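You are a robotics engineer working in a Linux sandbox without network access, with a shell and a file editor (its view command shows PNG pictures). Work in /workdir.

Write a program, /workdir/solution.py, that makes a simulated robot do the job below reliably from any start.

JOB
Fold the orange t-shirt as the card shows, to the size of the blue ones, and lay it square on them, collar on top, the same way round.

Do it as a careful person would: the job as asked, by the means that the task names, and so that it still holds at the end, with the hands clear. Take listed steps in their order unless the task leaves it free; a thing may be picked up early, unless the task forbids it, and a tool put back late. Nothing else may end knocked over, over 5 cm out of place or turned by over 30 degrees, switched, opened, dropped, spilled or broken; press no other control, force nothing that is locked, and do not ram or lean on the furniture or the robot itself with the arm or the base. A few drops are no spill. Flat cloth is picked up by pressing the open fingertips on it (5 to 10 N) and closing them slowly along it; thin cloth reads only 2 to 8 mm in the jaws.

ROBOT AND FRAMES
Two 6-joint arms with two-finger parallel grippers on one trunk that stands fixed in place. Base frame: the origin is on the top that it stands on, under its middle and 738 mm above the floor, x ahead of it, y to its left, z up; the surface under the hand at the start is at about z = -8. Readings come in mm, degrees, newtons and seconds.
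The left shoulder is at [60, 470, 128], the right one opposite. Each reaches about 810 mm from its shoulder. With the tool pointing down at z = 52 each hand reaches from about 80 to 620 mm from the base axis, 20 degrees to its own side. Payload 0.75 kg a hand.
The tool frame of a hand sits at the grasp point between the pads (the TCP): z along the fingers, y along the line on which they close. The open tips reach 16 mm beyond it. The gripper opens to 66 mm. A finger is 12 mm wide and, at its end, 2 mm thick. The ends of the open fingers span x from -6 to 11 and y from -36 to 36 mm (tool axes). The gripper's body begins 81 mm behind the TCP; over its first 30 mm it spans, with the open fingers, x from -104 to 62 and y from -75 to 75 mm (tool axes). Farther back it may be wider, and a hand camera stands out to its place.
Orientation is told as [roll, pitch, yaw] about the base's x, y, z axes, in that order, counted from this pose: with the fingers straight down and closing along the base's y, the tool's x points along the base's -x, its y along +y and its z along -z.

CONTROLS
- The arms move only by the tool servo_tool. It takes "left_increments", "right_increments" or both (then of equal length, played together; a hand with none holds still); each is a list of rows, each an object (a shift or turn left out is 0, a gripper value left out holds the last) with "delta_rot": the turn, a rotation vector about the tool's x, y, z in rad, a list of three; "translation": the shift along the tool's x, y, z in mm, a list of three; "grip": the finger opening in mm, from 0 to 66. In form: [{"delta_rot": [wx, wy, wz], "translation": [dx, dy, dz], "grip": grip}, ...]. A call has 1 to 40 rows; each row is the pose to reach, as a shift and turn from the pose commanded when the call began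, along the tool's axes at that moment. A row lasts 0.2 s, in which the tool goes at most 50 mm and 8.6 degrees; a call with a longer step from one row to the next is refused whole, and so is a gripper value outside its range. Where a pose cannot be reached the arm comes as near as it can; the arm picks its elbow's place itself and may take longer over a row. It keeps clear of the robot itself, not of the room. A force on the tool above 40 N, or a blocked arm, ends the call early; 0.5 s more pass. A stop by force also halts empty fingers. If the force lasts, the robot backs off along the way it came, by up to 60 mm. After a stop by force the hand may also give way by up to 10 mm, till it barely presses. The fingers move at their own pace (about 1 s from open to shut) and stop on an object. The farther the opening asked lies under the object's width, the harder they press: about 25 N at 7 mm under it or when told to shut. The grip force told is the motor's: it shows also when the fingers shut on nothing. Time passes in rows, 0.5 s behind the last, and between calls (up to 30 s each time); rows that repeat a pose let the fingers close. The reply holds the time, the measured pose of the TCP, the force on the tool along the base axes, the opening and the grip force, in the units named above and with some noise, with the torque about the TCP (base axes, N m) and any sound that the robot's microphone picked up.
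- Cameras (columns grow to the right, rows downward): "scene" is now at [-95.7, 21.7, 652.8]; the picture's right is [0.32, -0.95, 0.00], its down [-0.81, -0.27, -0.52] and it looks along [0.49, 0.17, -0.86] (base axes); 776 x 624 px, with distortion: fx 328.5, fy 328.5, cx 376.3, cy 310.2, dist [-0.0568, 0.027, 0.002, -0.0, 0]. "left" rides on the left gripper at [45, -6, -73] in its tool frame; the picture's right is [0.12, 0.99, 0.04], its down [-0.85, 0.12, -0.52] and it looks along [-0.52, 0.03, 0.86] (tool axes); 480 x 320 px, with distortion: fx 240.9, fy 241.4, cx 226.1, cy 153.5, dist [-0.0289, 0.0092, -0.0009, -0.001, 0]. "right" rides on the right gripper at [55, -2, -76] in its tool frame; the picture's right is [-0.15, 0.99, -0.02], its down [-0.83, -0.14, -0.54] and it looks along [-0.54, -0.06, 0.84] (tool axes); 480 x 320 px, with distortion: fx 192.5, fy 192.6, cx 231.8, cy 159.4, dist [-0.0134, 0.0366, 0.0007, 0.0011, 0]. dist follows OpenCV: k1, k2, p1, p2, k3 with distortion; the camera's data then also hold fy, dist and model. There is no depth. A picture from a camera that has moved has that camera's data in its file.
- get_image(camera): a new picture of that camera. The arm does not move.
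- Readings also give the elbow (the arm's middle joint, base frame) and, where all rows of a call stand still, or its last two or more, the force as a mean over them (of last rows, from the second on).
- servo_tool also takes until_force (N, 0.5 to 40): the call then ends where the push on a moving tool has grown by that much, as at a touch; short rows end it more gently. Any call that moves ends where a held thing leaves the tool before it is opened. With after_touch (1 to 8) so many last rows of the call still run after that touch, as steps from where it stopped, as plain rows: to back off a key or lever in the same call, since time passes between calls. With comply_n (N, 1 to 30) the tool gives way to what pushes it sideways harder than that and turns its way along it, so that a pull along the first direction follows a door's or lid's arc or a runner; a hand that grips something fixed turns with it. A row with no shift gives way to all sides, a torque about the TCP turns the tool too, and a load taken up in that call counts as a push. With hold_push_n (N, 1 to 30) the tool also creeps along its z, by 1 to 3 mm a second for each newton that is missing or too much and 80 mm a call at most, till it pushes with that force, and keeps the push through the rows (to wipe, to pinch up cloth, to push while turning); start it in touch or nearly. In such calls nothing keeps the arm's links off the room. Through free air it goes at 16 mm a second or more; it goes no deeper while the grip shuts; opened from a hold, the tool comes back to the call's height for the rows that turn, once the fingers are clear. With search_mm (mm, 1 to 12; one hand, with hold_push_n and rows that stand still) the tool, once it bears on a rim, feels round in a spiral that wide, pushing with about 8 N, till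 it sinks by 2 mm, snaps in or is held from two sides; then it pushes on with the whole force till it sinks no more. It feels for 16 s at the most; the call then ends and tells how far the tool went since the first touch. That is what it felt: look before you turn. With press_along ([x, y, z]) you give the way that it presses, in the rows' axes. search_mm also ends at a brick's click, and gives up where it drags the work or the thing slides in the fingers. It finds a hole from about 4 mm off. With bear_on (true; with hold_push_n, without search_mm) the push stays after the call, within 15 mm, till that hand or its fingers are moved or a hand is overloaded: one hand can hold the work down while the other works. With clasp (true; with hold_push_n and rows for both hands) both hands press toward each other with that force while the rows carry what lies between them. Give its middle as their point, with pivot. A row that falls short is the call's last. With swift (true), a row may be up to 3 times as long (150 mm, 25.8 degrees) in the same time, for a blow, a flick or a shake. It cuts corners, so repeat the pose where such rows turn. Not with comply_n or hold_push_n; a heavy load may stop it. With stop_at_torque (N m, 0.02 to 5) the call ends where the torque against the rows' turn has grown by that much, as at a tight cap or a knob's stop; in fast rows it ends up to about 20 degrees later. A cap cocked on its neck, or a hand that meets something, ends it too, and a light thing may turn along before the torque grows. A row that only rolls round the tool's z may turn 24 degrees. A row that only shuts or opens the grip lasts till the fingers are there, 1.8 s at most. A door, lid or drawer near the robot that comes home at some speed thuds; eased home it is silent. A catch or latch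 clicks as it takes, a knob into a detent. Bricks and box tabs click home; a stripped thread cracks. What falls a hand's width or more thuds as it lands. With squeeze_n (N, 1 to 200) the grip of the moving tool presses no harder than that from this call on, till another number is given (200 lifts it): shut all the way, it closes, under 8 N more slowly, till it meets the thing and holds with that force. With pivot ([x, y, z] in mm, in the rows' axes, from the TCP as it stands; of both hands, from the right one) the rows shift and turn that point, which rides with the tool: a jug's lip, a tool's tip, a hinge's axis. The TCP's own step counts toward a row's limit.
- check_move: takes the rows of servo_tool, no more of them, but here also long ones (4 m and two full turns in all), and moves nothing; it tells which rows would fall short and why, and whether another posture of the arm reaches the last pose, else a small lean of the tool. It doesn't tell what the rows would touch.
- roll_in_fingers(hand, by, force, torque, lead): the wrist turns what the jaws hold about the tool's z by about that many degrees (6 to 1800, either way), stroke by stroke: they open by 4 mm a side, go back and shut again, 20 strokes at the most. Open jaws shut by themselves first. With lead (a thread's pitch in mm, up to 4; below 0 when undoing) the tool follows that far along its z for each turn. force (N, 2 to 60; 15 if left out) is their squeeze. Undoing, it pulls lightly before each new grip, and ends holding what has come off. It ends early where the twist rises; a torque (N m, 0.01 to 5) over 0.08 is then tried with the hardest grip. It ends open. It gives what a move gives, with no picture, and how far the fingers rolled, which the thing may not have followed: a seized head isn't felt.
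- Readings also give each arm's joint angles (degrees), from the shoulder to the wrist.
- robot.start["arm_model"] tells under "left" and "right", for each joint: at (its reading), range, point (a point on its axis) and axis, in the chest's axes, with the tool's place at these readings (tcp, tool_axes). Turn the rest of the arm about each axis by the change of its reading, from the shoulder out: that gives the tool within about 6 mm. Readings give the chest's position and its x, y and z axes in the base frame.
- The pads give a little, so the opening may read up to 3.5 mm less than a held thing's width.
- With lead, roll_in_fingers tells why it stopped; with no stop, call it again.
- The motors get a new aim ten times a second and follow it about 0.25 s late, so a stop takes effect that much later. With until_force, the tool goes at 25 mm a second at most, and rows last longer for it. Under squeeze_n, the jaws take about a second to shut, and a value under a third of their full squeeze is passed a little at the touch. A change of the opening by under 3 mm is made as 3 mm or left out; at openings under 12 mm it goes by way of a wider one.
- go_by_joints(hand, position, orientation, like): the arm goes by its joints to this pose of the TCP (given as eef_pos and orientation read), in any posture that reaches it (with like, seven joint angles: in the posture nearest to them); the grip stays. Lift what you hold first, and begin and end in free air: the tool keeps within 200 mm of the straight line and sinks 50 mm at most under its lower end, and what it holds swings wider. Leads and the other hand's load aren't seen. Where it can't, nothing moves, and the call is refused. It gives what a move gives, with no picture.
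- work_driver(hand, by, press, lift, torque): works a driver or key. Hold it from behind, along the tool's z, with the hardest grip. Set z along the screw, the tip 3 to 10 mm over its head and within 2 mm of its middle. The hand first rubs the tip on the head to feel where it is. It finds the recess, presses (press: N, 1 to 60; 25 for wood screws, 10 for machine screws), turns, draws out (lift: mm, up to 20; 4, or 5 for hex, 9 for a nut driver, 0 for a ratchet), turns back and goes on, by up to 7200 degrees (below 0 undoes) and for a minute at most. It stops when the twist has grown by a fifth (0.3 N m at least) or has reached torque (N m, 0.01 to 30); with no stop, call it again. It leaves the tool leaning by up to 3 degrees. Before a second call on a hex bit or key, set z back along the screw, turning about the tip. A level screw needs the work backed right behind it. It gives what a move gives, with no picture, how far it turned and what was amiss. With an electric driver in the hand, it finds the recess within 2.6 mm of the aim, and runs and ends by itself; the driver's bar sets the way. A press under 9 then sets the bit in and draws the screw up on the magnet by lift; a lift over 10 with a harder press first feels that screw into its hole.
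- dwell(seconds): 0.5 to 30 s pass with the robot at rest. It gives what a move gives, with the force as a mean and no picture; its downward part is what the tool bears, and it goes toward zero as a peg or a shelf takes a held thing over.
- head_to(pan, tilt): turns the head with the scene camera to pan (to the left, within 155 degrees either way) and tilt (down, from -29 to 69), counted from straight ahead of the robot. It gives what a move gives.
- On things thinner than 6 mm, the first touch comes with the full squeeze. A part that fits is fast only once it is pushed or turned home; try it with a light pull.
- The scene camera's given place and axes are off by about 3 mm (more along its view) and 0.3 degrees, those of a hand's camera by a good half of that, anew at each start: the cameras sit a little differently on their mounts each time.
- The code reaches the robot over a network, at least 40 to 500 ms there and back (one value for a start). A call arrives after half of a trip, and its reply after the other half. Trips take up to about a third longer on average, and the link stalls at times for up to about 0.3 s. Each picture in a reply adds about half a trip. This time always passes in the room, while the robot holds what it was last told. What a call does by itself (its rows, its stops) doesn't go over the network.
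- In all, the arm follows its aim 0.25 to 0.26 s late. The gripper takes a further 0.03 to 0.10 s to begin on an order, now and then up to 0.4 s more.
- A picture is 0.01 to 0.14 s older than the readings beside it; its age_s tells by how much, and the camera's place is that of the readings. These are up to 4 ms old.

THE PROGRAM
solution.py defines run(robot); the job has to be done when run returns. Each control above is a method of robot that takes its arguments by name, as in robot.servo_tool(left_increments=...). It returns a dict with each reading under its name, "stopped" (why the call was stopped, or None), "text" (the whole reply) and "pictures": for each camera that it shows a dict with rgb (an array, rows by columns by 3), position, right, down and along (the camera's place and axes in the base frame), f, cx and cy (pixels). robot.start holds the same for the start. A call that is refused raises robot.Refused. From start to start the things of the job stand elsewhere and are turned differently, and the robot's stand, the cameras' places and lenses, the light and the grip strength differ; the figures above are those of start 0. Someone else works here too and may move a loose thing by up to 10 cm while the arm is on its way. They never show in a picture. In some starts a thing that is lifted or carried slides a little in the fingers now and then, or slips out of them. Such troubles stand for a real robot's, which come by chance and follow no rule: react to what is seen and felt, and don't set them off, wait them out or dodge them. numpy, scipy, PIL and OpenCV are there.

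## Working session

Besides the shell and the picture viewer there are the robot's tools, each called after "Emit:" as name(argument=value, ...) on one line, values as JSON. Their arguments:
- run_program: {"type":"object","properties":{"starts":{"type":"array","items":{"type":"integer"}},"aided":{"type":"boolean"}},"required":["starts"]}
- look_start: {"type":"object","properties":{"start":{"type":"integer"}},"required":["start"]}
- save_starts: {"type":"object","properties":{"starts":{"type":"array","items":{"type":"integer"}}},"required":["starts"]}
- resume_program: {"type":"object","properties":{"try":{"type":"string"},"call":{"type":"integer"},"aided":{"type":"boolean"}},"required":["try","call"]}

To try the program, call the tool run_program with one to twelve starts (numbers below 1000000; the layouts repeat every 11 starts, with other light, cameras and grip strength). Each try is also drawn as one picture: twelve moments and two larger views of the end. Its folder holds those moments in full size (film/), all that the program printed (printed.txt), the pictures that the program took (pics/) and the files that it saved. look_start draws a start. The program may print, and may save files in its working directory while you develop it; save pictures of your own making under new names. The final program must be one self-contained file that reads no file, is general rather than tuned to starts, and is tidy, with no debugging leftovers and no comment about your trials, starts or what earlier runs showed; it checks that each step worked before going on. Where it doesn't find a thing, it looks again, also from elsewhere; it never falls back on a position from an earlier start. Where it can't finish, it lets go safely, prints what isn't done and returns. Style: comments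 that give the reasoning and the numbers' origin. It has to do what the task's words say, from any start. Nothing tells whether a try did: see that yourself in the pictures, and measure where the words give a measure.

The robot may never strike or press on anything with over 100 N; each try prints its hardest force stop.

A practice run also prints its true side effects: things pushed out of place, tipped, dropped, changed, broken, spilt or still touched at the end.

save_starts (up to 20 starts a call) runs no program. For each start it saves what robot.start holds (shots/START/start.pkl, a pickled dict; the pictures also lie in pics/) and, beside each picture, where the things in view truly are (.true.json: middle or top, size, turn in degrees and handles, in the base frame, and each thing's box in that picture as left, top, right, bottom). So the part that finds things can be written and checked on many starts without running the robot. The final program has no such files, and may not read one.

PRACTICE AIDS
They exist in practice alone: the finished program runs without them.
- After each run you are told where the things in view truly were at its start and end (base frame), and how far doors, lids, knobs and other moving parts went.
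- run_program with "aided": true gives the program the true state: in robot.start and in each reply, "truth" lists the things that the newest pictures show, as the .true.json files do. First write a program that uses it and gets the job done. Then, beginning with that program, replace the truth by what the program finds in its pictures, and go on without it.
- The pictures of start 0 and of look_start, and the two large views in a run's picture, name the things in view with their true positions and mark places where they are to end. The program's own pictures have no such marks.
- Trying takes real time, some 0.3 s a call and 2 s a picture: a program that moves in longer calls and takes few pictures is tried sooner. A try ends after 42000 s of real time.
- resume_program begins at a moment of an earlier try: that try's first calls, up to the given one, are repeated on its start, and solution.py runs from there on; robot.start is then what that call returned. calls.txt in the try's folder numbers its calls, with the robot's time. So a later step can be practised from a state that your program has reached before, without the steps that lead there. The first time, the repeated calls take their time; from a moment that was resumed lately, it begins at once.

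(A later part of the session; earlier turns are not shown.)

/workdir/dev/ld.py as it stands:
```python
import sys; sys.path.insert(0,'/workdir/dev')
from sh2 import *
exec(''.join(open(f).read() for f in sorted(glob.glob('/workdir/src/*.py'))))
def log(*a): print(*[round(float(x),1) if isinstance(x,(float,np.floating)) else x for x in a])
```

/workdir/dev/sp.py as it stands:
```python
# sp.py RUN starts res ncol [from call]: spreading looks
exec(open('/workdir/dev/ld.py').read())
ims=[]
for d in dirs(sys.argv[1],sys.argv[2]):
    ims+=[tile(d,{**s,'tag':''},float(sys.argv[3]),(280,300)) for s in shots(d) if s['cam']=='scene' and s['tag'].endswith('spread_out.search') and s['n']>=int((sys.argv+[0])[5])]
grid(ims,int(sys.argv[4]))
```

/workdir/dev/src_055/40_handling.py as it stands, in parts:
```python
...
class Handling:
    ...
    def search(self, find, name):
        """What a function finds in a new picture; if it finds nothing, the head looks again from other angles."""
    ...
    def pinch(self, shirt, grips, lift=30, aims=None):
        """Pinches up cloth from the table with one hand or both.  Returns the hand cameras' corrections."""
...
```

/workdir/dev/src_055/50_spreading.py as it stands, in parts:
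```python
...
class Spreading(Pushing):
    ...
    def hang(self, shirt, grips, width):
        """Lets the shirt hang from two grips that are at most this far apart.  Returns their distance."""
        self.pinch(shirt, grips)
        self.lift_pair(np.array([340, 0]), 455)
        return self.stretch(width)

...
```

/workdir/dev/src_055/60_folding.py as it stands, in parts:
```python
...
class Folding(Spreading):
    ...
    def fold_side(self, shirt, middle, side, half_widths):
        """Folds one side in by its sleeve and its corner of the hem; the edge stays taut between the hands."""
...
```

View /workdir/pics/a.png

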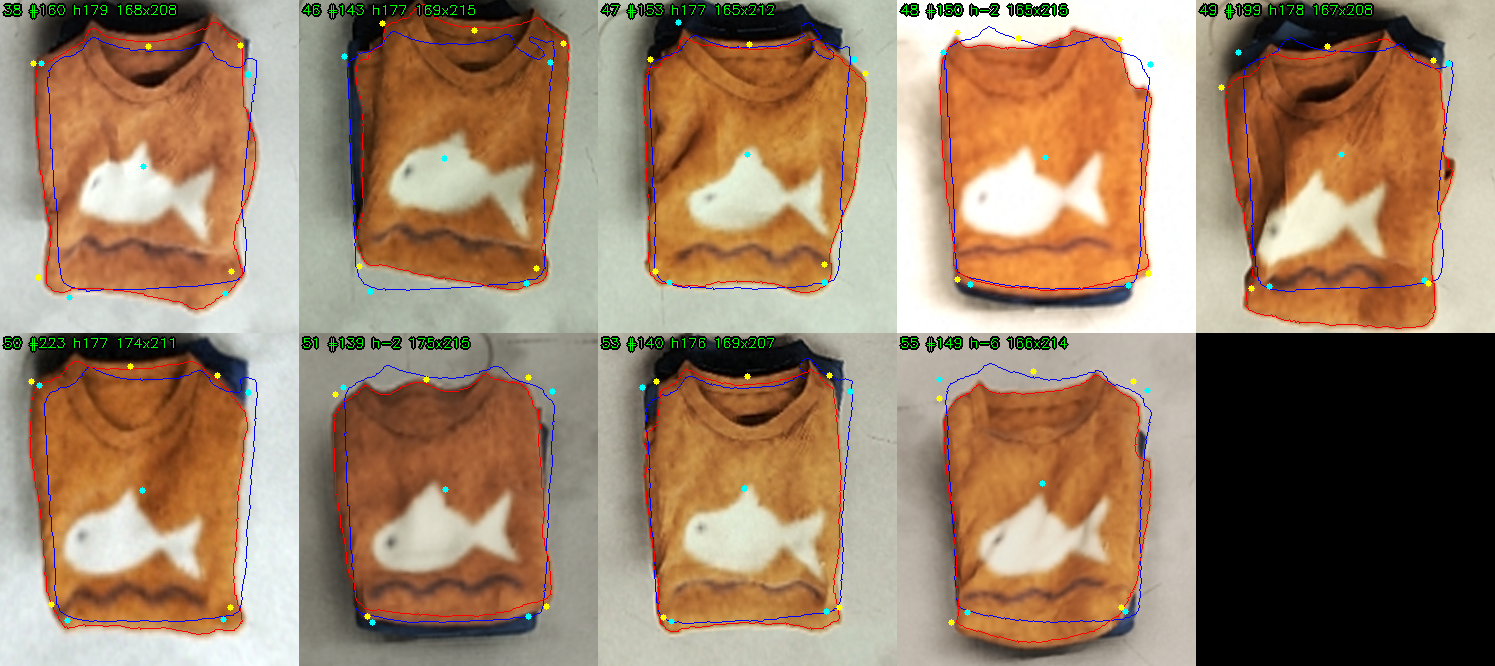

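```bash
cd /workdir && python3 dev/pin.py 055 > /tmp/p055.txt; python3 dev/pin.py 055 x | cut -c1-130; grep "fold_hem\|take_p" /tmp/p055.txt | awk '{printf "%s%s:%s ", $1,$4,$NF} END {print ""}'; python3 dev/fp.py 055 $(grep "op 0" /tmp/p055.txt | awk '{print $1":"$2":"$4}' | head -10)
```

```text
38 53 hang l [203 211  -2   0  -7] Fh 3 Fp [17] z 2.2 pr [ 0.2 -1.7 -1.4] op 2.4 row5:48
46 27 lay_diago l [329 -20 -94  -1  -8] Fh 5 Fp [12] z 1.3 pr [ 0.7  2.9 -8.1] op 2.6 row3:slip
47 52 hang r [166 207  64  21  26] Fh 0 Fp [5, 13] z 2.8 pr [  1.    1.9 -10.7] op 0.0
47 88 fold_side l [ 121 -142  -44    8  -12] Fh 0 Fp [7, 13] z 4.0 pr [ 0.5 -1.1 -1.1] op 0.0
48 66 hang l [506 108 -61  -3 -10] Fh 0 Fp [15] z 4.4 pr [0.7 0.1 0. ] op 0.0
49 54 hang r [ 303 -234   25   -3    6] Fh 5 Fp [23] z 3.2 pr [ 0.2 -7.7 -1.9] op 0.0
49 63 hang r [ 293 -226   28   -4    6] Fh 5 Fp [18] z 3.9 pr [ 0.2 -2.9 -1.3] op 2.4 row7:41
49 133 fold_side r [ 446 -228   -1    0    7] Fh 4 Fp [19] z 3.2 pr [ 0.8  1.6 -5.1] op 2.5 row6:40
49 146 fold_hem_ l [102  39 -90   8 -29] Fh 5 Fp [25] z 8.8 pr [ 0.4 -9.6 -0.2] op 0.0
50 133 fold_side l [410 217   6   0  -7] Fh 4 Fp [20] z 2.6 pr [ 0.4 -5.5 -5.1] op 3.4 row5:42
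50 145 fold_side l [ 122 -136  -42    9  -12] Fh 4 Fp [10, 13] z 4.2 pr [ 0.5 -1.6 -2. ] op 0.0
52 52 hang l [280 237 -25  -3  -6] Fh 4 Fp [36] z 2.4 pr [  0.2 -21.3  -3.7] op 2.3 row6:41
52 68 hang l [493  98 -57  -3 -10] Fh 2 Fp [14] z 3.9 pr [ 0.7  0.5 -2.9] op 0.0
52 119 hang r [ 114 -145  144    4    6] Fh 5 Fp [34] z 3.6 pr [  0.2 -19.   -2.4] op 2.8 row5:48
52 136 hang l [ 114  148 -134    5   -4] Fh 5 Fp [23] z 2.2 pr [ 0.2 -8.1 -0.3] op 2.4 row5:43
54 40 pass_on l [332  38 -90   0   0] Fh 3 Fp [12] z 0.7 pr [ 0.5  2.5 -4.1] op 3.3 row2:slip
55 88 fold_hem_ r [ 99 -41  88   8  29] Fh 5 Fp [13] z 6.0 pr [ 0.4  2.3 -2.9] op 0.0
55 97 fold_hem_ l [125  62 -92   6 -29] Fh 4 Fp [20] z 6.9 pr [ 0.4 -5.2 -2.1] op 0.7
56 90 hang l [280 224 -46  -5  -4] Fh 4 Fp [15, 15] z 2.1 pr [ 0.2  0.  -2.4] op 0.0
56 124 hang l [274 229 -23  -3  -6] Fh 3 Fp [18] z 2.2 pr [ 0.2 -2.5 -2.9] op 2.4 row5:40
38l:1.9 38r:3.0 38l:6.2 38r:6.5 46l:2.7 46r:2.6 46l:6.3 46r:5.1 47l:3.6 47r:2.5 47l:7.9 47r:6.5 48l:2.7 48r:2.0 48l:7.5 48r:7.1 49l:0.0 49r:2.6 49l:1.8 49r:3.1 49l:7.0 49r:7.6 50l:2.1 50r:3.0 50l:6.9 50r:6.6 51l:2.5 51r:2.5 51l:8.4 51r:7.0 53l:3.6 53r:2.8 53l:6.4 53r:7.2 55l:3.1 55r:0.0 55l:0.7 55r:1.7 55l:1.7 55r:3.1 55l:7.1 55r:7.1 
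```

View /workdir/pics/a.png

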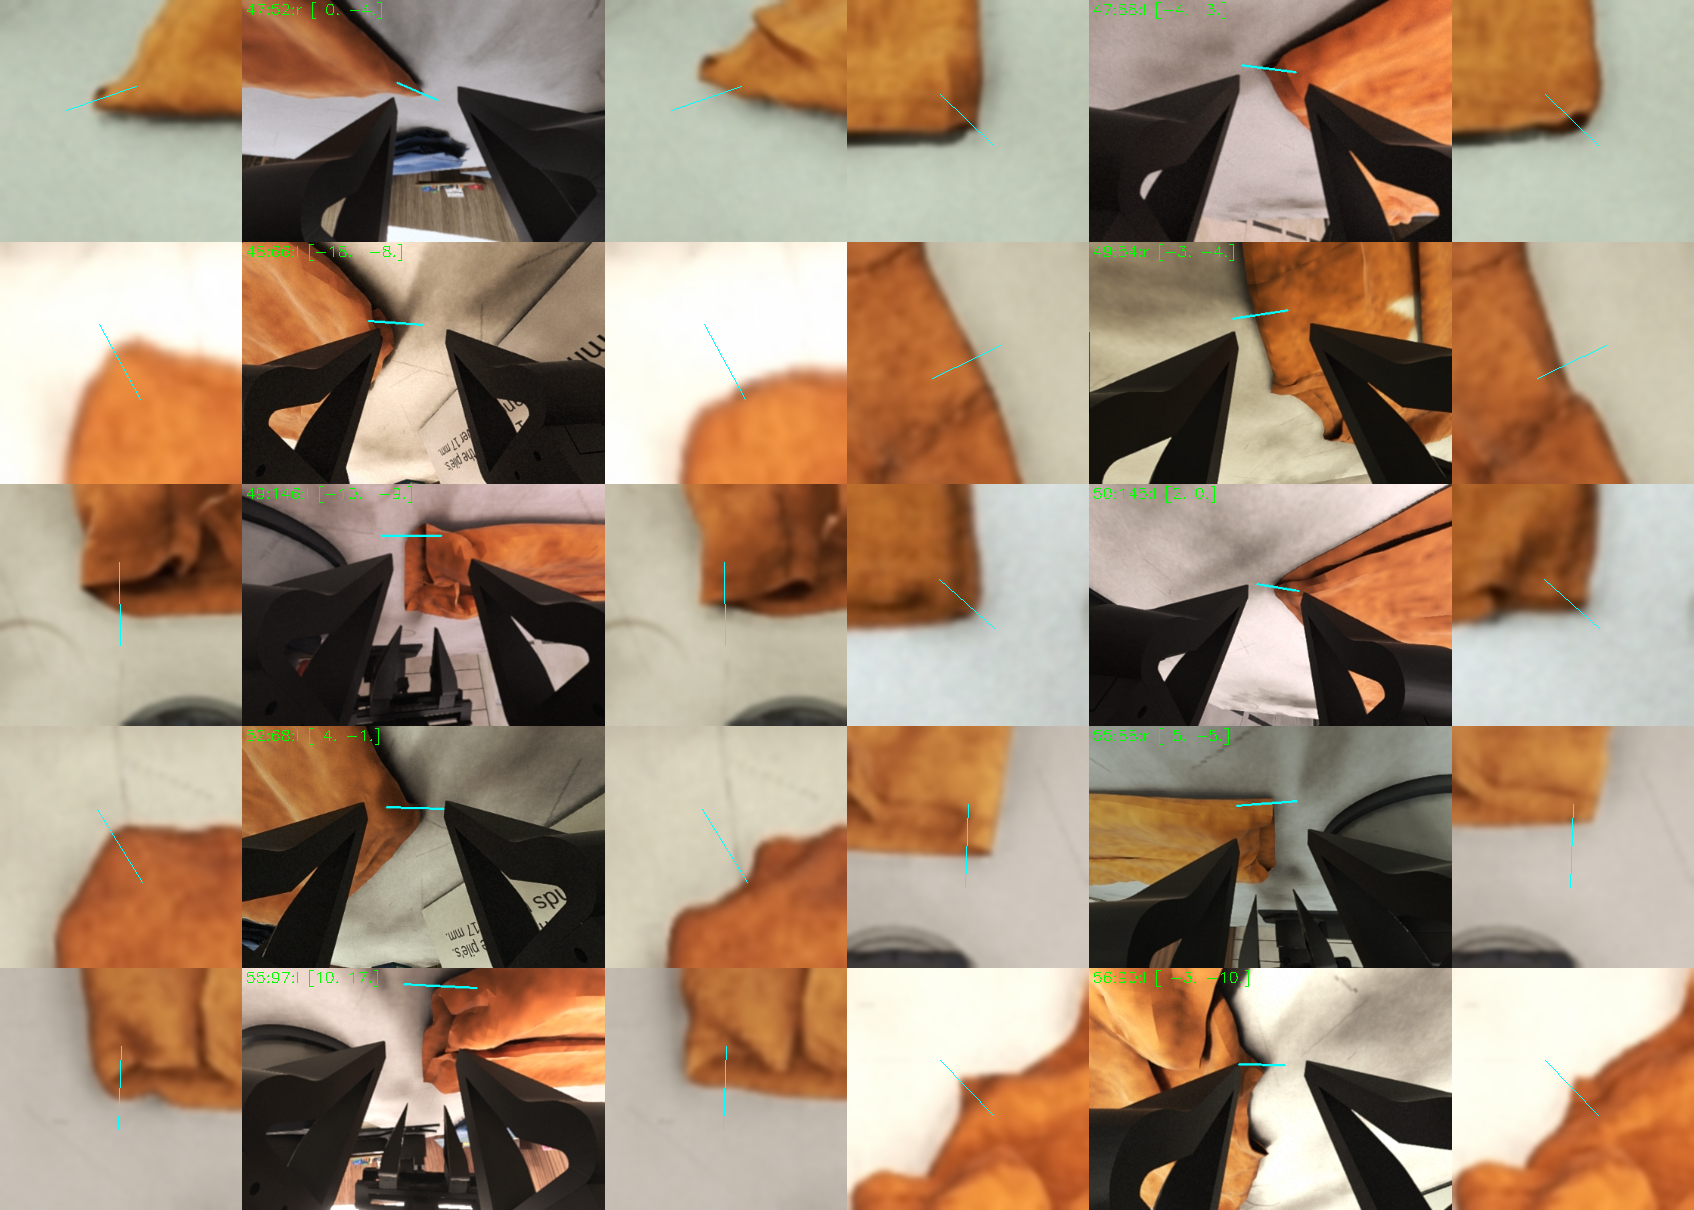

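```bash
cd /workdir && for v in 030 038 041 050; do echo "-- $v"; grep -n -i "tilt\b\|scoop" dev/src_$v/40_handling.py | cut -c1-190 | head -8; done; for r in 030 034 038 039 041 050 054 055; do echo $r $(ls -d runs/${r}_start* | wc -l) hang $(cat runs/${r}_start*/log.txt | grep -c "hang.pinch.hover") side $(cat runs/${r}_start*/log.txt | grep -c "fold_side.pinch.hover") hem $(cat runs/${r}_start*/log.txt | grep -c "hem_up.pinch.hover")  $(cat runs/${r}_start*/log.txt | grep -B1 "^TROUBLE.*holds nothing" | grep -o "[a-z_]*\.pinch " | sort | uniq -c); done
```

```text
-- 030
6:HEAD_TILT = 54      # so the scene camera shows the whole table
8:# Where the fingertips meet on the cloth and how they get there.  In a scoop the inner finger pins
10:Grip = namedtuple("Grip", "point closing opening scoop")
74:                self.robot.head_to(pan=pan, tilt=HEAD_TILT)
76:                self.robot.head_to(pan=0, tilt=HEAD_TILT)
160:        for g in grips.values(): self.robot.mark(g.point - g.closing * g.opening * (1 if g.scoop else .5), g.point + g.closing * g.opening * (0 if g.scoop else .5))  #DEV
167:            inward = grip.scoop * line * np.sign(line @ grip.closing)
-- 038
6:HEAD_TILT = 54      # so the scene camera shows the whole table
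8:# Where the fingertips meet on the cloth and how they get there.  In a scoop the inner finger pins
10:Grip = namedtuple("Grip", "point closing opening scoop")
74:                self.robot.head_to(pan=pan, tilt=HEAD_TILT)
76:                self.robot.head_to(pan=0, tilt=HEAD_TILT)
161:        for g in grips.values(): self.robot.mark(g.point - g.closing * g.opening * (1 if g.scoop else .5), g.point + g.closing * g.opening * (0 if g.scoop else .5))  #DEV
168:            inward = grip.scoop * line * np.sign(line @ grip.closing)
-- 041
6:HEAD_TILT = 54      # so the scene camera shows the whole table
8:# Where the fingertips meet on the cloth and how they get there.  In a scoop the inner finger pins
10:Grip = namedtuple("Grip", "point closing opening scoop")
80:                self.robot.head_to(pan=pan, tilt=HEAD_TILT)
82:                self.robot.head_to(pan=0, tilt=HEAD_TILT)
161:        # A corner can be pleated up from any direction; a scoop has to cross its edge.
162:        return best_postures([postures(hand, at(grips[hand].point, self.floor[hand]), grips[hand].closing, 45 if grips[hand].scoop else 90)
168:        for g in grips.values(): self.robot.mark(g.point - g.closing * g.opening * (1 if g.scoop else .5), g.point + g.closing * g.opening * (0 if g.scoop else .5))  #DEV
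-- 050
6:HEAD_TILT = 54      # so the scene camera shows the whole table
8:# Where the fingertips meet on the cloth and how they get there.  In a scoop the inner finger pins
10:Grip = namedtuple("Grip", "point closing opening scoop")
80:                self.robot.head_to(pan=pan, tilt=HEAD_TILT)
82:                self.robot.head_to(pan=0, tilt=HEAD_TILT)
185:        # A corner can be pleated up from any direction; a scoop has to cross its edge.
186:        return best_postures([postures(hand, at(grips[hand].point, self.floor[hand]), grips[hand].closing, 45 if grips[hand].scoop else 90)
192:        for g in grips.values(): self.robot.mark(g.point - g.closing * g.opening * (1 if g.scoop else .5), g.point + g.closing * g.opening * (0 if g.scoop else .5))  #DEV
030 1 hang 0 side 0 hem 0
034 1 hang 0 side 0 hem 0
038 1 hang 0 side 0 hem 0
039 12 hang 50 side 16 hem 11 7 hang.pinch 1 pass_on.pinch
041 12 hang 40 side 21 hem 9 1 fold_hem_up.pinch 1 fold_side.pinch 3 hang.pinch 1 pass_on.pinch
050 12 hang 36 side 21 hem 14 3 fold_hem_up.pinch 1 fold_side.pinch 4 hang.pinch
054 12 hang 47 side 26 hem 17 6 fold_hem_up.pinch 7 hang.pinch 1 pass_on.pinch
055 12 hang 35 side 23 hem 12 3 fold_hem_up.pinch 2 fold_side.pinch 5 hang.pinch
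```

```bash
cd /workdir && sed -n '/def pinch/,/def check_hold/p' dev/src_041/40_handling.py | cut -c1-170 | sed -n '6,48p'; python3 - <<'E'
import re,numpy as np,collections
D=collections.defaultdict(list)
for r in ('050','054','055'):
  for l in open(f'/tmp/p{r}.txt'):
    t=l.split(); a=np.array(re.search(r'\[([^\]]*)\]',l)[1].split(),float); z=float(l.split(' z ')[1].split()[0])
    s=1 if t[3]=='l' else -1; sh=np.array([60,470*s]); d=np.linalg.norm(a[:2]-sh); arm=np.degrees(np.arctan2(*(a[:2]-sh)[::-1]))
    y=np.radians(a[2]); lean=a[3:5]@[np.cos(y),np.sin(y)]; tilt=a[3:5]@[-np.sin(y),np.cos(y)]
    if abs(lean)<3 and t[2] in('hang','fold_side','pass_on','lay_diago'): D[(t[2],int(round(abs(tilt)/2.4)*2.4))].append(z)
for k,v in sorted(D.items()): print(k,len(v),np.round(np.quantile(v,[.1,.25,.5,.75,.9]),1))
E
```

```text
            raise Trouble("the cloth is out of reach there")
        sweeps, starts = {}, {}
        for hand, grip in grips.items():
            line = left_of(toward(aims[hand][3]))
            inward = grip.scoop * line * np.sign(line @ grip.closing)
            # Tilted by 5 degrees, the outer finger is on the table when the inner one is on the cloth.
            sweeps[hand] = inward * grip.opening / 2
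            starts[hand] = changed(aims[hand], by=at(-sweeps[hand], 0), lean=aims[hand][4:6] + 5 * inward, grip=grip.opening)
        starts = self.hover(starts, shirt.z - self.table + 30)
        if shirt.z - self.table < 10:
            shifts = {hand: self.correction(hand, shirt, grip.point - sweeps[hand]) for hand, grip in grips.items()}
        else:
            # A thick edge looks different from each camera, so here only the scene camera checks that nothing has moved.
            shifts = {hand: np.zeros(2) for hand in grips}
            if value_at(shirt.distance, self.look(shirt.z - self.table).points).max() > 12:
                raise Trouble("the shirt is not where it was seen")

        eased = {hand: 0.0 for hand in grips}

        def closing(share, height):
            """The aims with the fingers so far shut; at height 0 they press with 5 N."""
            legs = {}
            for hand, aim in starts.items():
                aim = changed(aim, grip=(1 - share) * aim[6])
                shift = at(shifts[hand] + share * sweeps[hand], height + eased[hand] + lowest_corner(aim) - 5 * give(hand, aim))
                legs[hand] = clear_of_mast(hand, changed(aim, by=shift))
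            return legs

        while True:
            rise = [closing(1, 0), closing(1, 1.5), closing(1, 3), {**closing(1, lift), "rows": 2}]
            try:
                # At their full squeeze the closing fingers jolt the arm into a stop on force.
                self.arms.go({**closing(0, 1.5), "rows": 3}, closing(0.2, 0), closing(0.5, -1), closing(0.8, -1), *rise, squeeze_n=20)
            except Slip:    # also told when a pleat collapses between the fingers
                self.arms.go(*rise)
            except Trouble as stop:
                pressed = [hand for hand in grips if f"({hand} hand): the force" in str(stop) and eased[hand] < 6]
                if not pressed:
                    raise
                log('TROUBLE eased', pressed)  #DEV
                eased[pressed[0]] += 3
                continue
            break
('fold_side', 4) 24 [1.3 1.6 2.  2.2 2.7]
('fold_side', 7) 45 [1.8 2.2 2.5 3.  3.4]
('hang', 0) 1 [-0.3 -0.3 -0.3 -0.3 -0.3]
('hang', 2) 2 [0.6 1.  1.6 2.3 2.7]
('hang', 4) 48 [1.1 1.5 1.8 2.4 3.8]
('hang', 7) 96 [1.7 2.2 2.5 3.  3.2]
('lay_diago', 0) 43 [0.2 0.6 1.5 2.8 3.4]
('pass_on', 0) 120 [0.1 0.8 1.6 2.2 2.9]
```

```bash
cd /workdir && python3 dev/sp.py 055 49,52,54,56 3 9 35; grep -h "^pattern\|^spread\|^fold\|^edge" runs/055_start52/log.txt | cut -c1-100 | tail -14
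```

```text
pattern 122033 60.83 175.00 hem 47.93799 sh 37.347294 up True
pattern 130347 70.56 -5.00 hem 61.944187 sh 1.0 up False
spread [95.  14.9] -3.94 w 307.73 l 392.13 sl 226.53 miss 26.168995
pattern 130787 85.44 180.00 hem 28.796894 sh 2.1969 up True
pattern 139596 96.43 0.00 hem 16.799997 sh 0.0 up False
spread [97.6 -1.3] 0.83 w 304.04 l 437.25 sl 197.07 miss 10.790699
pattern 143734 80.52 0.00 hem 6.3968997 sh 0.0 up False
spread [96.5  0.6] 0.59 w 312.07 l 435.21 sl 194.36 miss 0.0
pattern 143892 69.57 0.00 hem 7.9907 sh 0.0 up False
spread [105.1  -0.9] -1.24 w 314.30 l 430.78 sl 199.47 miss 0.0
fold 146.87 68.90 0.00 -108.00
edge [100.7   1.8] -1.14 [57.9 51.2]
fold 104.02 60.92 0.00 108.00
pattern 62316 26.17 -175.00 hem 128.3783 sh 115.0 up False
```

View /workdir/pics/a.png

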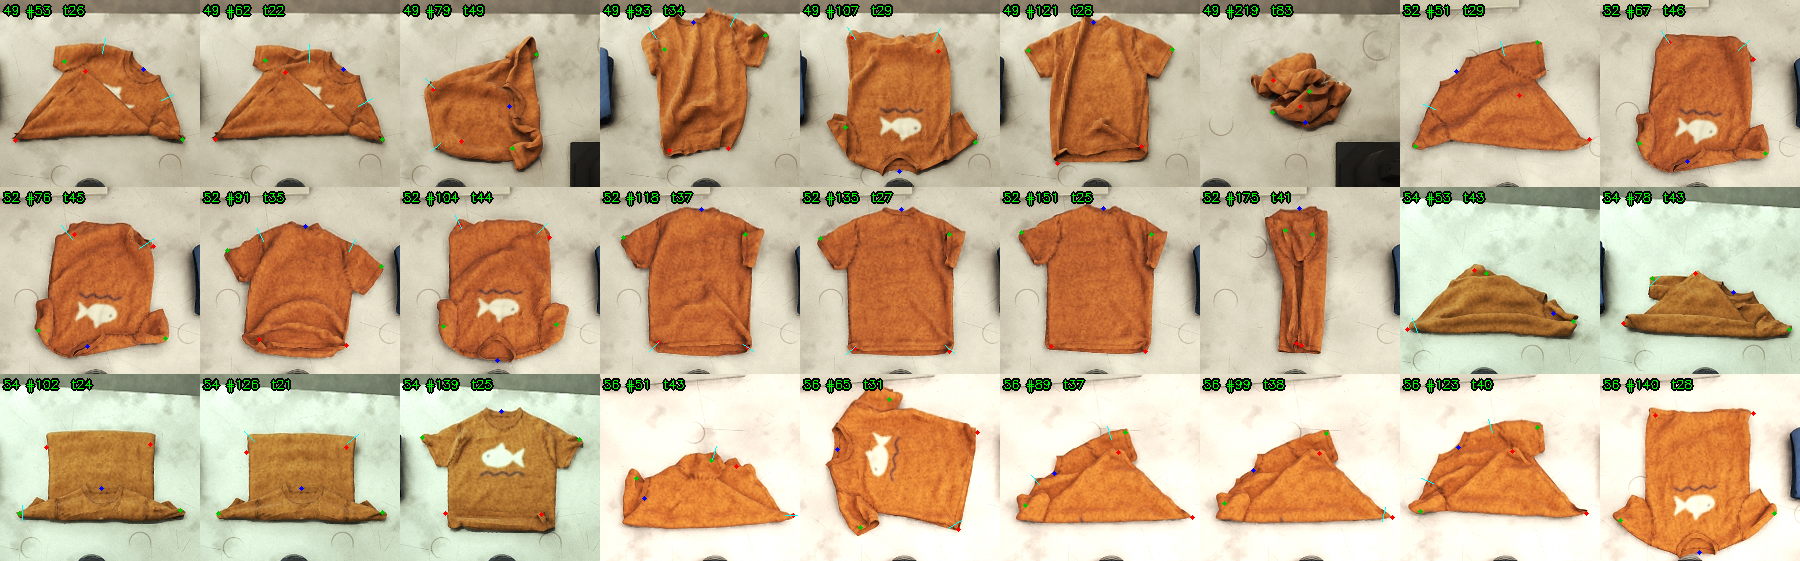

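```bash
cd /workdir && wc -l src/*.py && cat src/10_geometry.py src/20_arms.py
```

```text
   74 src/10_geometry.py
  209 src/20_arms.py
  278 src/30_vision.py
  343 src/40_handling.py
  156 src/45_pushing.py
  210 src/50_spreading.py
  128 src/60_folding.py
  166 src/70_stacking.py
 1564 total
import itertools
from collections import namedtuple
from contextlib import suppress

import cv2
import numpy as np
from scipy import ndimage
from scipy.spatial import cKDTree
from scipy.spatial.transform import Rotation

# ---------------------------------------------------------------------------
# Geometry.  Lengths are in mm and angles in degrees, in the base frame.
# ---------------------------------------------------------------------------


def unit(v):
    v = np.asarray(v, float)
    return v / max(np.linalg.norm(v), 1e-9)


def dist(a, b):
    return np.linalg.norm(np.asarray(a, float) - b, axis=-1)


def heading(v):
    return np.degrees(np.arctan2(v[1], v[0]))


def toward(angle):
    return np.array([np.cos(np.radians(angle)), np.sin(np.radians(angle))])


def left_of(v):
    return np.array([-v[1], v[0]], float)


def wrap(angle, period=360):
    return (angle + period / 2) % period - period / 2


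def at(xy, z):
    return np.array([xy[0], xy[1], z], float)


class Frame:
    """Level axes of a shirt: u runs along its middle toward the collar, v to the left of that."""

    def __init__(self, origin, along):
        self.origin, self.along = np.asarray(origin, float), unit(along)
        self.across = left_of(self.along)

    def place(self, u, v):
        return self.origin + u * self.along + v * self.across

    def local(self, points):
        return (points - self.origin) @ self.along, (points - self.origin) @ self.across


class Trouble(Exception):
    """A step did not work; the caller lets go, looks again and goes on from what it sees."""


class Slip(Trouble):
    """The robot stopped because cloth left the fingers."""


class Overload(Trouble):
    """The robot stopped because the force on a hand passed its limit."""

    @property
    def hand(self):
        return "left" if "(left hand)" in str(self) else "right"


# ---------------------------------------------------------------------------
# The arms.  A hand's aim is [x, y, z, yaw, lean x, lean y, opening]: the point
# between the fingertips, the turn about the vertical, and the way and angle in
# which the fingers point off the vertical.
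# ---------------------------------------------------------------------------

HANDS = ("left", "right")
SIDE = {"left": 1, "right": -1}
OTHER = {"left": "right", "right": "left"}
SHOULDER = {hand: np.array([60.0, 470.0 * SIDE[hand], 128.0]) for hand in HANDS}
UPPER_ARM, FOREARM, WRIST = 305.9, 300.0, 200.0    # distances of the joint points in arm_model
TIP = 16.0                                         # the fingertips reach this far beyond the TCP
DOWN = np.diag([-1.0, 1.0, -1.0])                  # the tool's axes at orientation [0, 0, 0]
MARGIN = 20.0                                      # the robot itself keeps about 15 mm between its parts
MAST_RADIUS = 30.0                                 # the trunk, as the scene camera shows it
# Balls (x, y, z in tool axes from the TCP, radius) that cover fingers, rail, cameras and wrist.
HAND_BALLS = np.array([[0, -25, -10, 14], [0, 25, -10, 14], [0, -35, -55, 20], [0, 35, -55, 20],
                       [0, -52, -105, 30], [0, 0, -105, 32], [0, 52, -105, 30], [50, 0, -78, 20],
                       [-45, 0, -115, 30], [-78, 0, -110, 32], [0, 0, -150, 40], [0, 0, -200, 40]], float)


def tool_turn(aim):
    return Rotation.from_rotvec([aim[5], -aim[4], 0.0], degrees=True) * Rotation.from_euler("z", aim[3], degrees=True)


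def aim_of(tip, turn, yaw, opening):
    """The aim with this turn of the tool; of its equal yaws, the one nearest to the given one."""
    fingers = turn.apply([0.0, 0.0, -1.0])
    lean = unit(fingers[:2]) * np.degrees(np.arccos(np.clip(-fingers[2], -1, 1)))
    upright = Rotation.from_rotvec([-lean[1], lean[0], 0.0], degrees=True) * turn
    return np.array([*tip, yaw + wrap(heading(upright.apply([1.0, 0.0, 0.0])) - yaw), *lean, opening])


def pitched(aim, lean):
    """The aim turned as a whole about a level line through the fingertips."""
    return aim_of(aim[:3], Rotation.from_rotvec([lean[1], -lean[0], 0.0], degrees=True) * tool_turn(aim), aim[3], aim[6])


def tool_axes(aim):
    return tool_turn(aim).as_matrix() @ DOWN


def tool_pose(aim):
    axes = tool_axes(aim)
    return aim[:3] - TIP * axes[:, 2], axes


def outward(hand, point):
    """The level direction in which the arm points when its hand is at this point."""
    return unit(np.asarray(point, float)[:2] - SHOULDER[hand][:2])


def elbow(hand, aim):
    """Where the elbow is for this aim, or None if a joint would come within about 5 degrees of its end."""
    axes = tool_axes(aim)
    wrist = aim[:3] - (WRIST + TIP) * axes[:, 2] - SHOULDER[hand]
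    out, span = np.hypot(wrist[0], wrist[1]), np.linalg.norm(wrist)
    # A nearly straight elbow shows its friction as a force of 25 N, so it is kept for when leaning does not suffice.
    if not (out > 70 and 130 < span < min(560 + 1.3 * np.hypot(aim[4], aim[5]), UPPER_ARM + FOREARM - 11)):
        return None
    slope = np.arctan2(out, wrist[2]) - np.arccos((UPPER_ARM**2 + span**2 - FOREARM**2) / (2 * UPPER_ARM * span))
    joint = UPPER_ARM * at(np.sin(slope) * wrist[:2] / out, np.cos(slope))
    forearm = (wrist - joint) / FOREARM
    hinge = unit(np.cross(forearm, axes[:, 2]))
    bend, roll = np.degrees(np.arccos(np.clip([forearm @ axes[:, 2], hinge[:2] @ left_of(wrist[:2] / out)], -1, 1)))
    twist = heading([hinge @ axes[:, 1], np.cross(axes[:, 1], hinge) @ axes[:, 2]])
    twist += 360 * round((aim[3] - heading(wrist) - twist) / 360)    # the yaw counts whole turns too
    # A nearly straight wrist is avoided too: the forearm would have to spin there.
    if np.degrees(slope) < 78 and 7 + roll / 11 < bend < 121 and roll < 80 and abs(twist) < 168:
        return SHOULDER[hand] + joint
    return None


def within_reach(hand, aim):
    """The aim with the least extra lean that the arm needs to get there, or None."""
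    out = outward(hand, aim)
    for extra in sorted(range(-60, 100, 2), key=abs):
        leant = aim.copy()
        leant[4:6] += extra * out
        if elbow(hand, leant) is not None:
            return leant
    return None


def balls(hand, aim):
    """Balls in the base frame that cover this hand and its forearm."""
    tcp, axes = tool_pose(aim)
    centres = tcp + HAND_BALLS[:, :3] @ axes.T
    forearm = np.linspace(centres[-1], elbow(hand, aim), 7)[1:]
    return np.vstack([np.column_stack([centres, HAND_BALLS[:, 3]]), np.column_stack([forearm, np.full(6, 35.0)])])


def gap(a, b):
    return (dist(a[:, None, :3], b[None, :, :3]) - a[:, None, 3] - b[None, :, 3]).min()


def mast_gap(a):
    return (np.hypot(a[:, 0], a[:, 1]) - a[:, 3]).min() - MAST_RADIUS


def give(hand, point):
    """mm by which the soft arm yields to 1 N from below; it grows with the square of the lever."""
    return dist(point[:2], SHOULDER[hand][:2]) ** 2 / 4.8e5


class Arms:
    """Moves both hands through absolute aims and keeps track of the commanded poses."""

    def __init__(self, robot):
        self.robot = robot
        self.reply = robot.start
        self.aim = {hand: self.measured(hand) for hand in HANDS}
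        self.unsure = set(HANDS)    # hands whose commanded pose is known only as well as it is measured

    def opening(self, hand):
        return self.reply[hand + "_opening"]

    def measured(self, hand):
        turn = Rotation.from_euler("xyz", self.reply[hand + "_orientation"], degrees=True)
        tip = np.array(self.reply[hand + "_eef_pos"]) + turn.apply([0.0, 0.0, -TIP])
        return aim_of(tip, turn, heading(outward(hand, tip)), np.clip(self.opening(hand), 0, 66))

    def jump(self, hand, aim):
        """Goes to an aim by the joints, which also makes the commanded pose exactly known."""
        tcp, axes = tool_pose(aim)
        angles = Rotation.from_matrix(axes @ DOWN).as_euler("xyz", degrees=True)
        self.reply = self.robot.go_by_joints(hand=hand, position=tcp.tolist(), orientation=angles.tolist())
        self.aim[hand][:6] = (self.measured(hand) if self.reply["stopped"] else aim)[:6]
        if not self.reply["stopped"]:
            self.unsure.discard(hand)

    def go(self, *legs, **options):
        """Plays legs one after the other.  A leg maps hands to aims and may give "step"
        (mm a row at most) and "rows" (so many at least); an empty leg waits for one row."""
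        hands = [hand for hand in HANDS if any(hand in leg for leg in legs)]
        rows = [{hand: self.aim[hand] for hand in hands}]
        for leg in legs:
            rows += self._rows(rows[-1], leg, 3 if options.get("swift") else 1)
        g = min(gap(*(balls(hand, within_reach(hand, row.get(hand, self.aim[hand]))) for hand in HANDS)) for row in rows[::2])  #DEV
        m = min(mast_gap(balls(hand, row[hand])) for row in rows[1:] for hand in row) if len(rows) > 1 and hands else 99  #DEV
        if g < 10 or m < 8: log('GAP', g, m)  #DEV
        for first in range(1, len(rows), 40):
            self._play(rows[first:first + 40], options)

    def can_follow(self, hand, aims):
        """Whether one hand can go on through these aims without a joint reaching its end or meeting the trunk."""
        rows = [{hand: self.aim[hand]}]
        try:
            for aim in aims:
                rows += self._rows(rows[-1], {hand: aim, "step": 25}, 1)
        except Trouble:
            return False
        return min(mast_gap(balls(hand, row[hand])) for row in rows[1:]) > MARGIN

    @staticmethod
    def _rows(start, leg, haste):
        def reach(hand, aim):
            leant = within_reach(hand, np.array(aim, float))
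            if leant is None:
                raise Trouble(f"the {hand} hand cannot reach {np.round(aim[:3])}")
            return leant

        def stride(a, b):
            # A row may shift by 50 mm and turn by 8.6 degrees.
            (p, r), (q, s) = tool_pose(a), tool_pose(b)
            turn = np.degrees(Rotation.from_matrix(r.T @ s).magnitude())
            return max(dist(p, q) / leg.get("step", 48 * haste), turn / (8.3 * haste))

        end = {hand: reach(hand, leg.get(hand, aim)) for hand, aim in start.items()}
        count = max(leg.get("rows", 1), *(int(np.ceil(stride(start[hand], end[hand]))) for hand in start))
        for count in (count + more for more in (0, 1, 2, 4, 7, 12, 20)):
            rows = [{hand: reach(hand, aim + (end[hand] - aim) * k / count) for hand, aim in start.items()}
                    for k in range(1, count + 1)]
            if all(stride(a[hand], b[hand]) <= 1 for a, b in zip([start] + rows, rows) for hand in start):
                return rows
        raise Trouble("there is no smooth way for the hands")

    def _play(self, rows, options):
        increments = {}
        for hand in rows[0]:
            origin, axes = tool_pose(self.aim[hand])
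            increments[hand + "_increments"] = [
                {"translation": (axes.T @ (tool_pose(row[hand])[0] - origin)).tolist(),
                 "delta_rot": Rotation.from_matrix(axes.T @ tool_axes(row[hand])).as_rotvec().tolist(),
                 "grip": float(np.clip(row[hand][6], 0, 66))} for row in rows]
        self.reply = self.robot.servo_tool(**increments, **options)
        for hand, aim in rows[-1].items():
            self.aim[hand] = aim.copy()
        if self.reply["stopped"] or "out of reach" in self.reply["text"]:
            # After a stop the robot takes the measured pose as the commanded one.
            for hand in HANDS:
                self.aim[hand][:6] = self.measured(hand)[:6]
                self.unsure.add(hand)
            why = self.reply["stopped"] or "an arm fell short of its aim"
            raise (Slip if "left the tool" in why else Overload if "the force on the tool" in why else Trouble)(why)


def changed(aim, to=None, by=(0, 0, 0), z=None, yaw=None, lean=None, grip=None):
    """A copy of an aim with some of its parts replaced."""
    aim = np.array(aim, float)
    if to is not None:
        aim[:len(to)] = to
    for where, value in ((2, z), (3, yaw), (slice(4, 6), lean), (6, grip)):
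        if value is not None:
            aim[where] = value
    aim[:3] += by
    return aim
```

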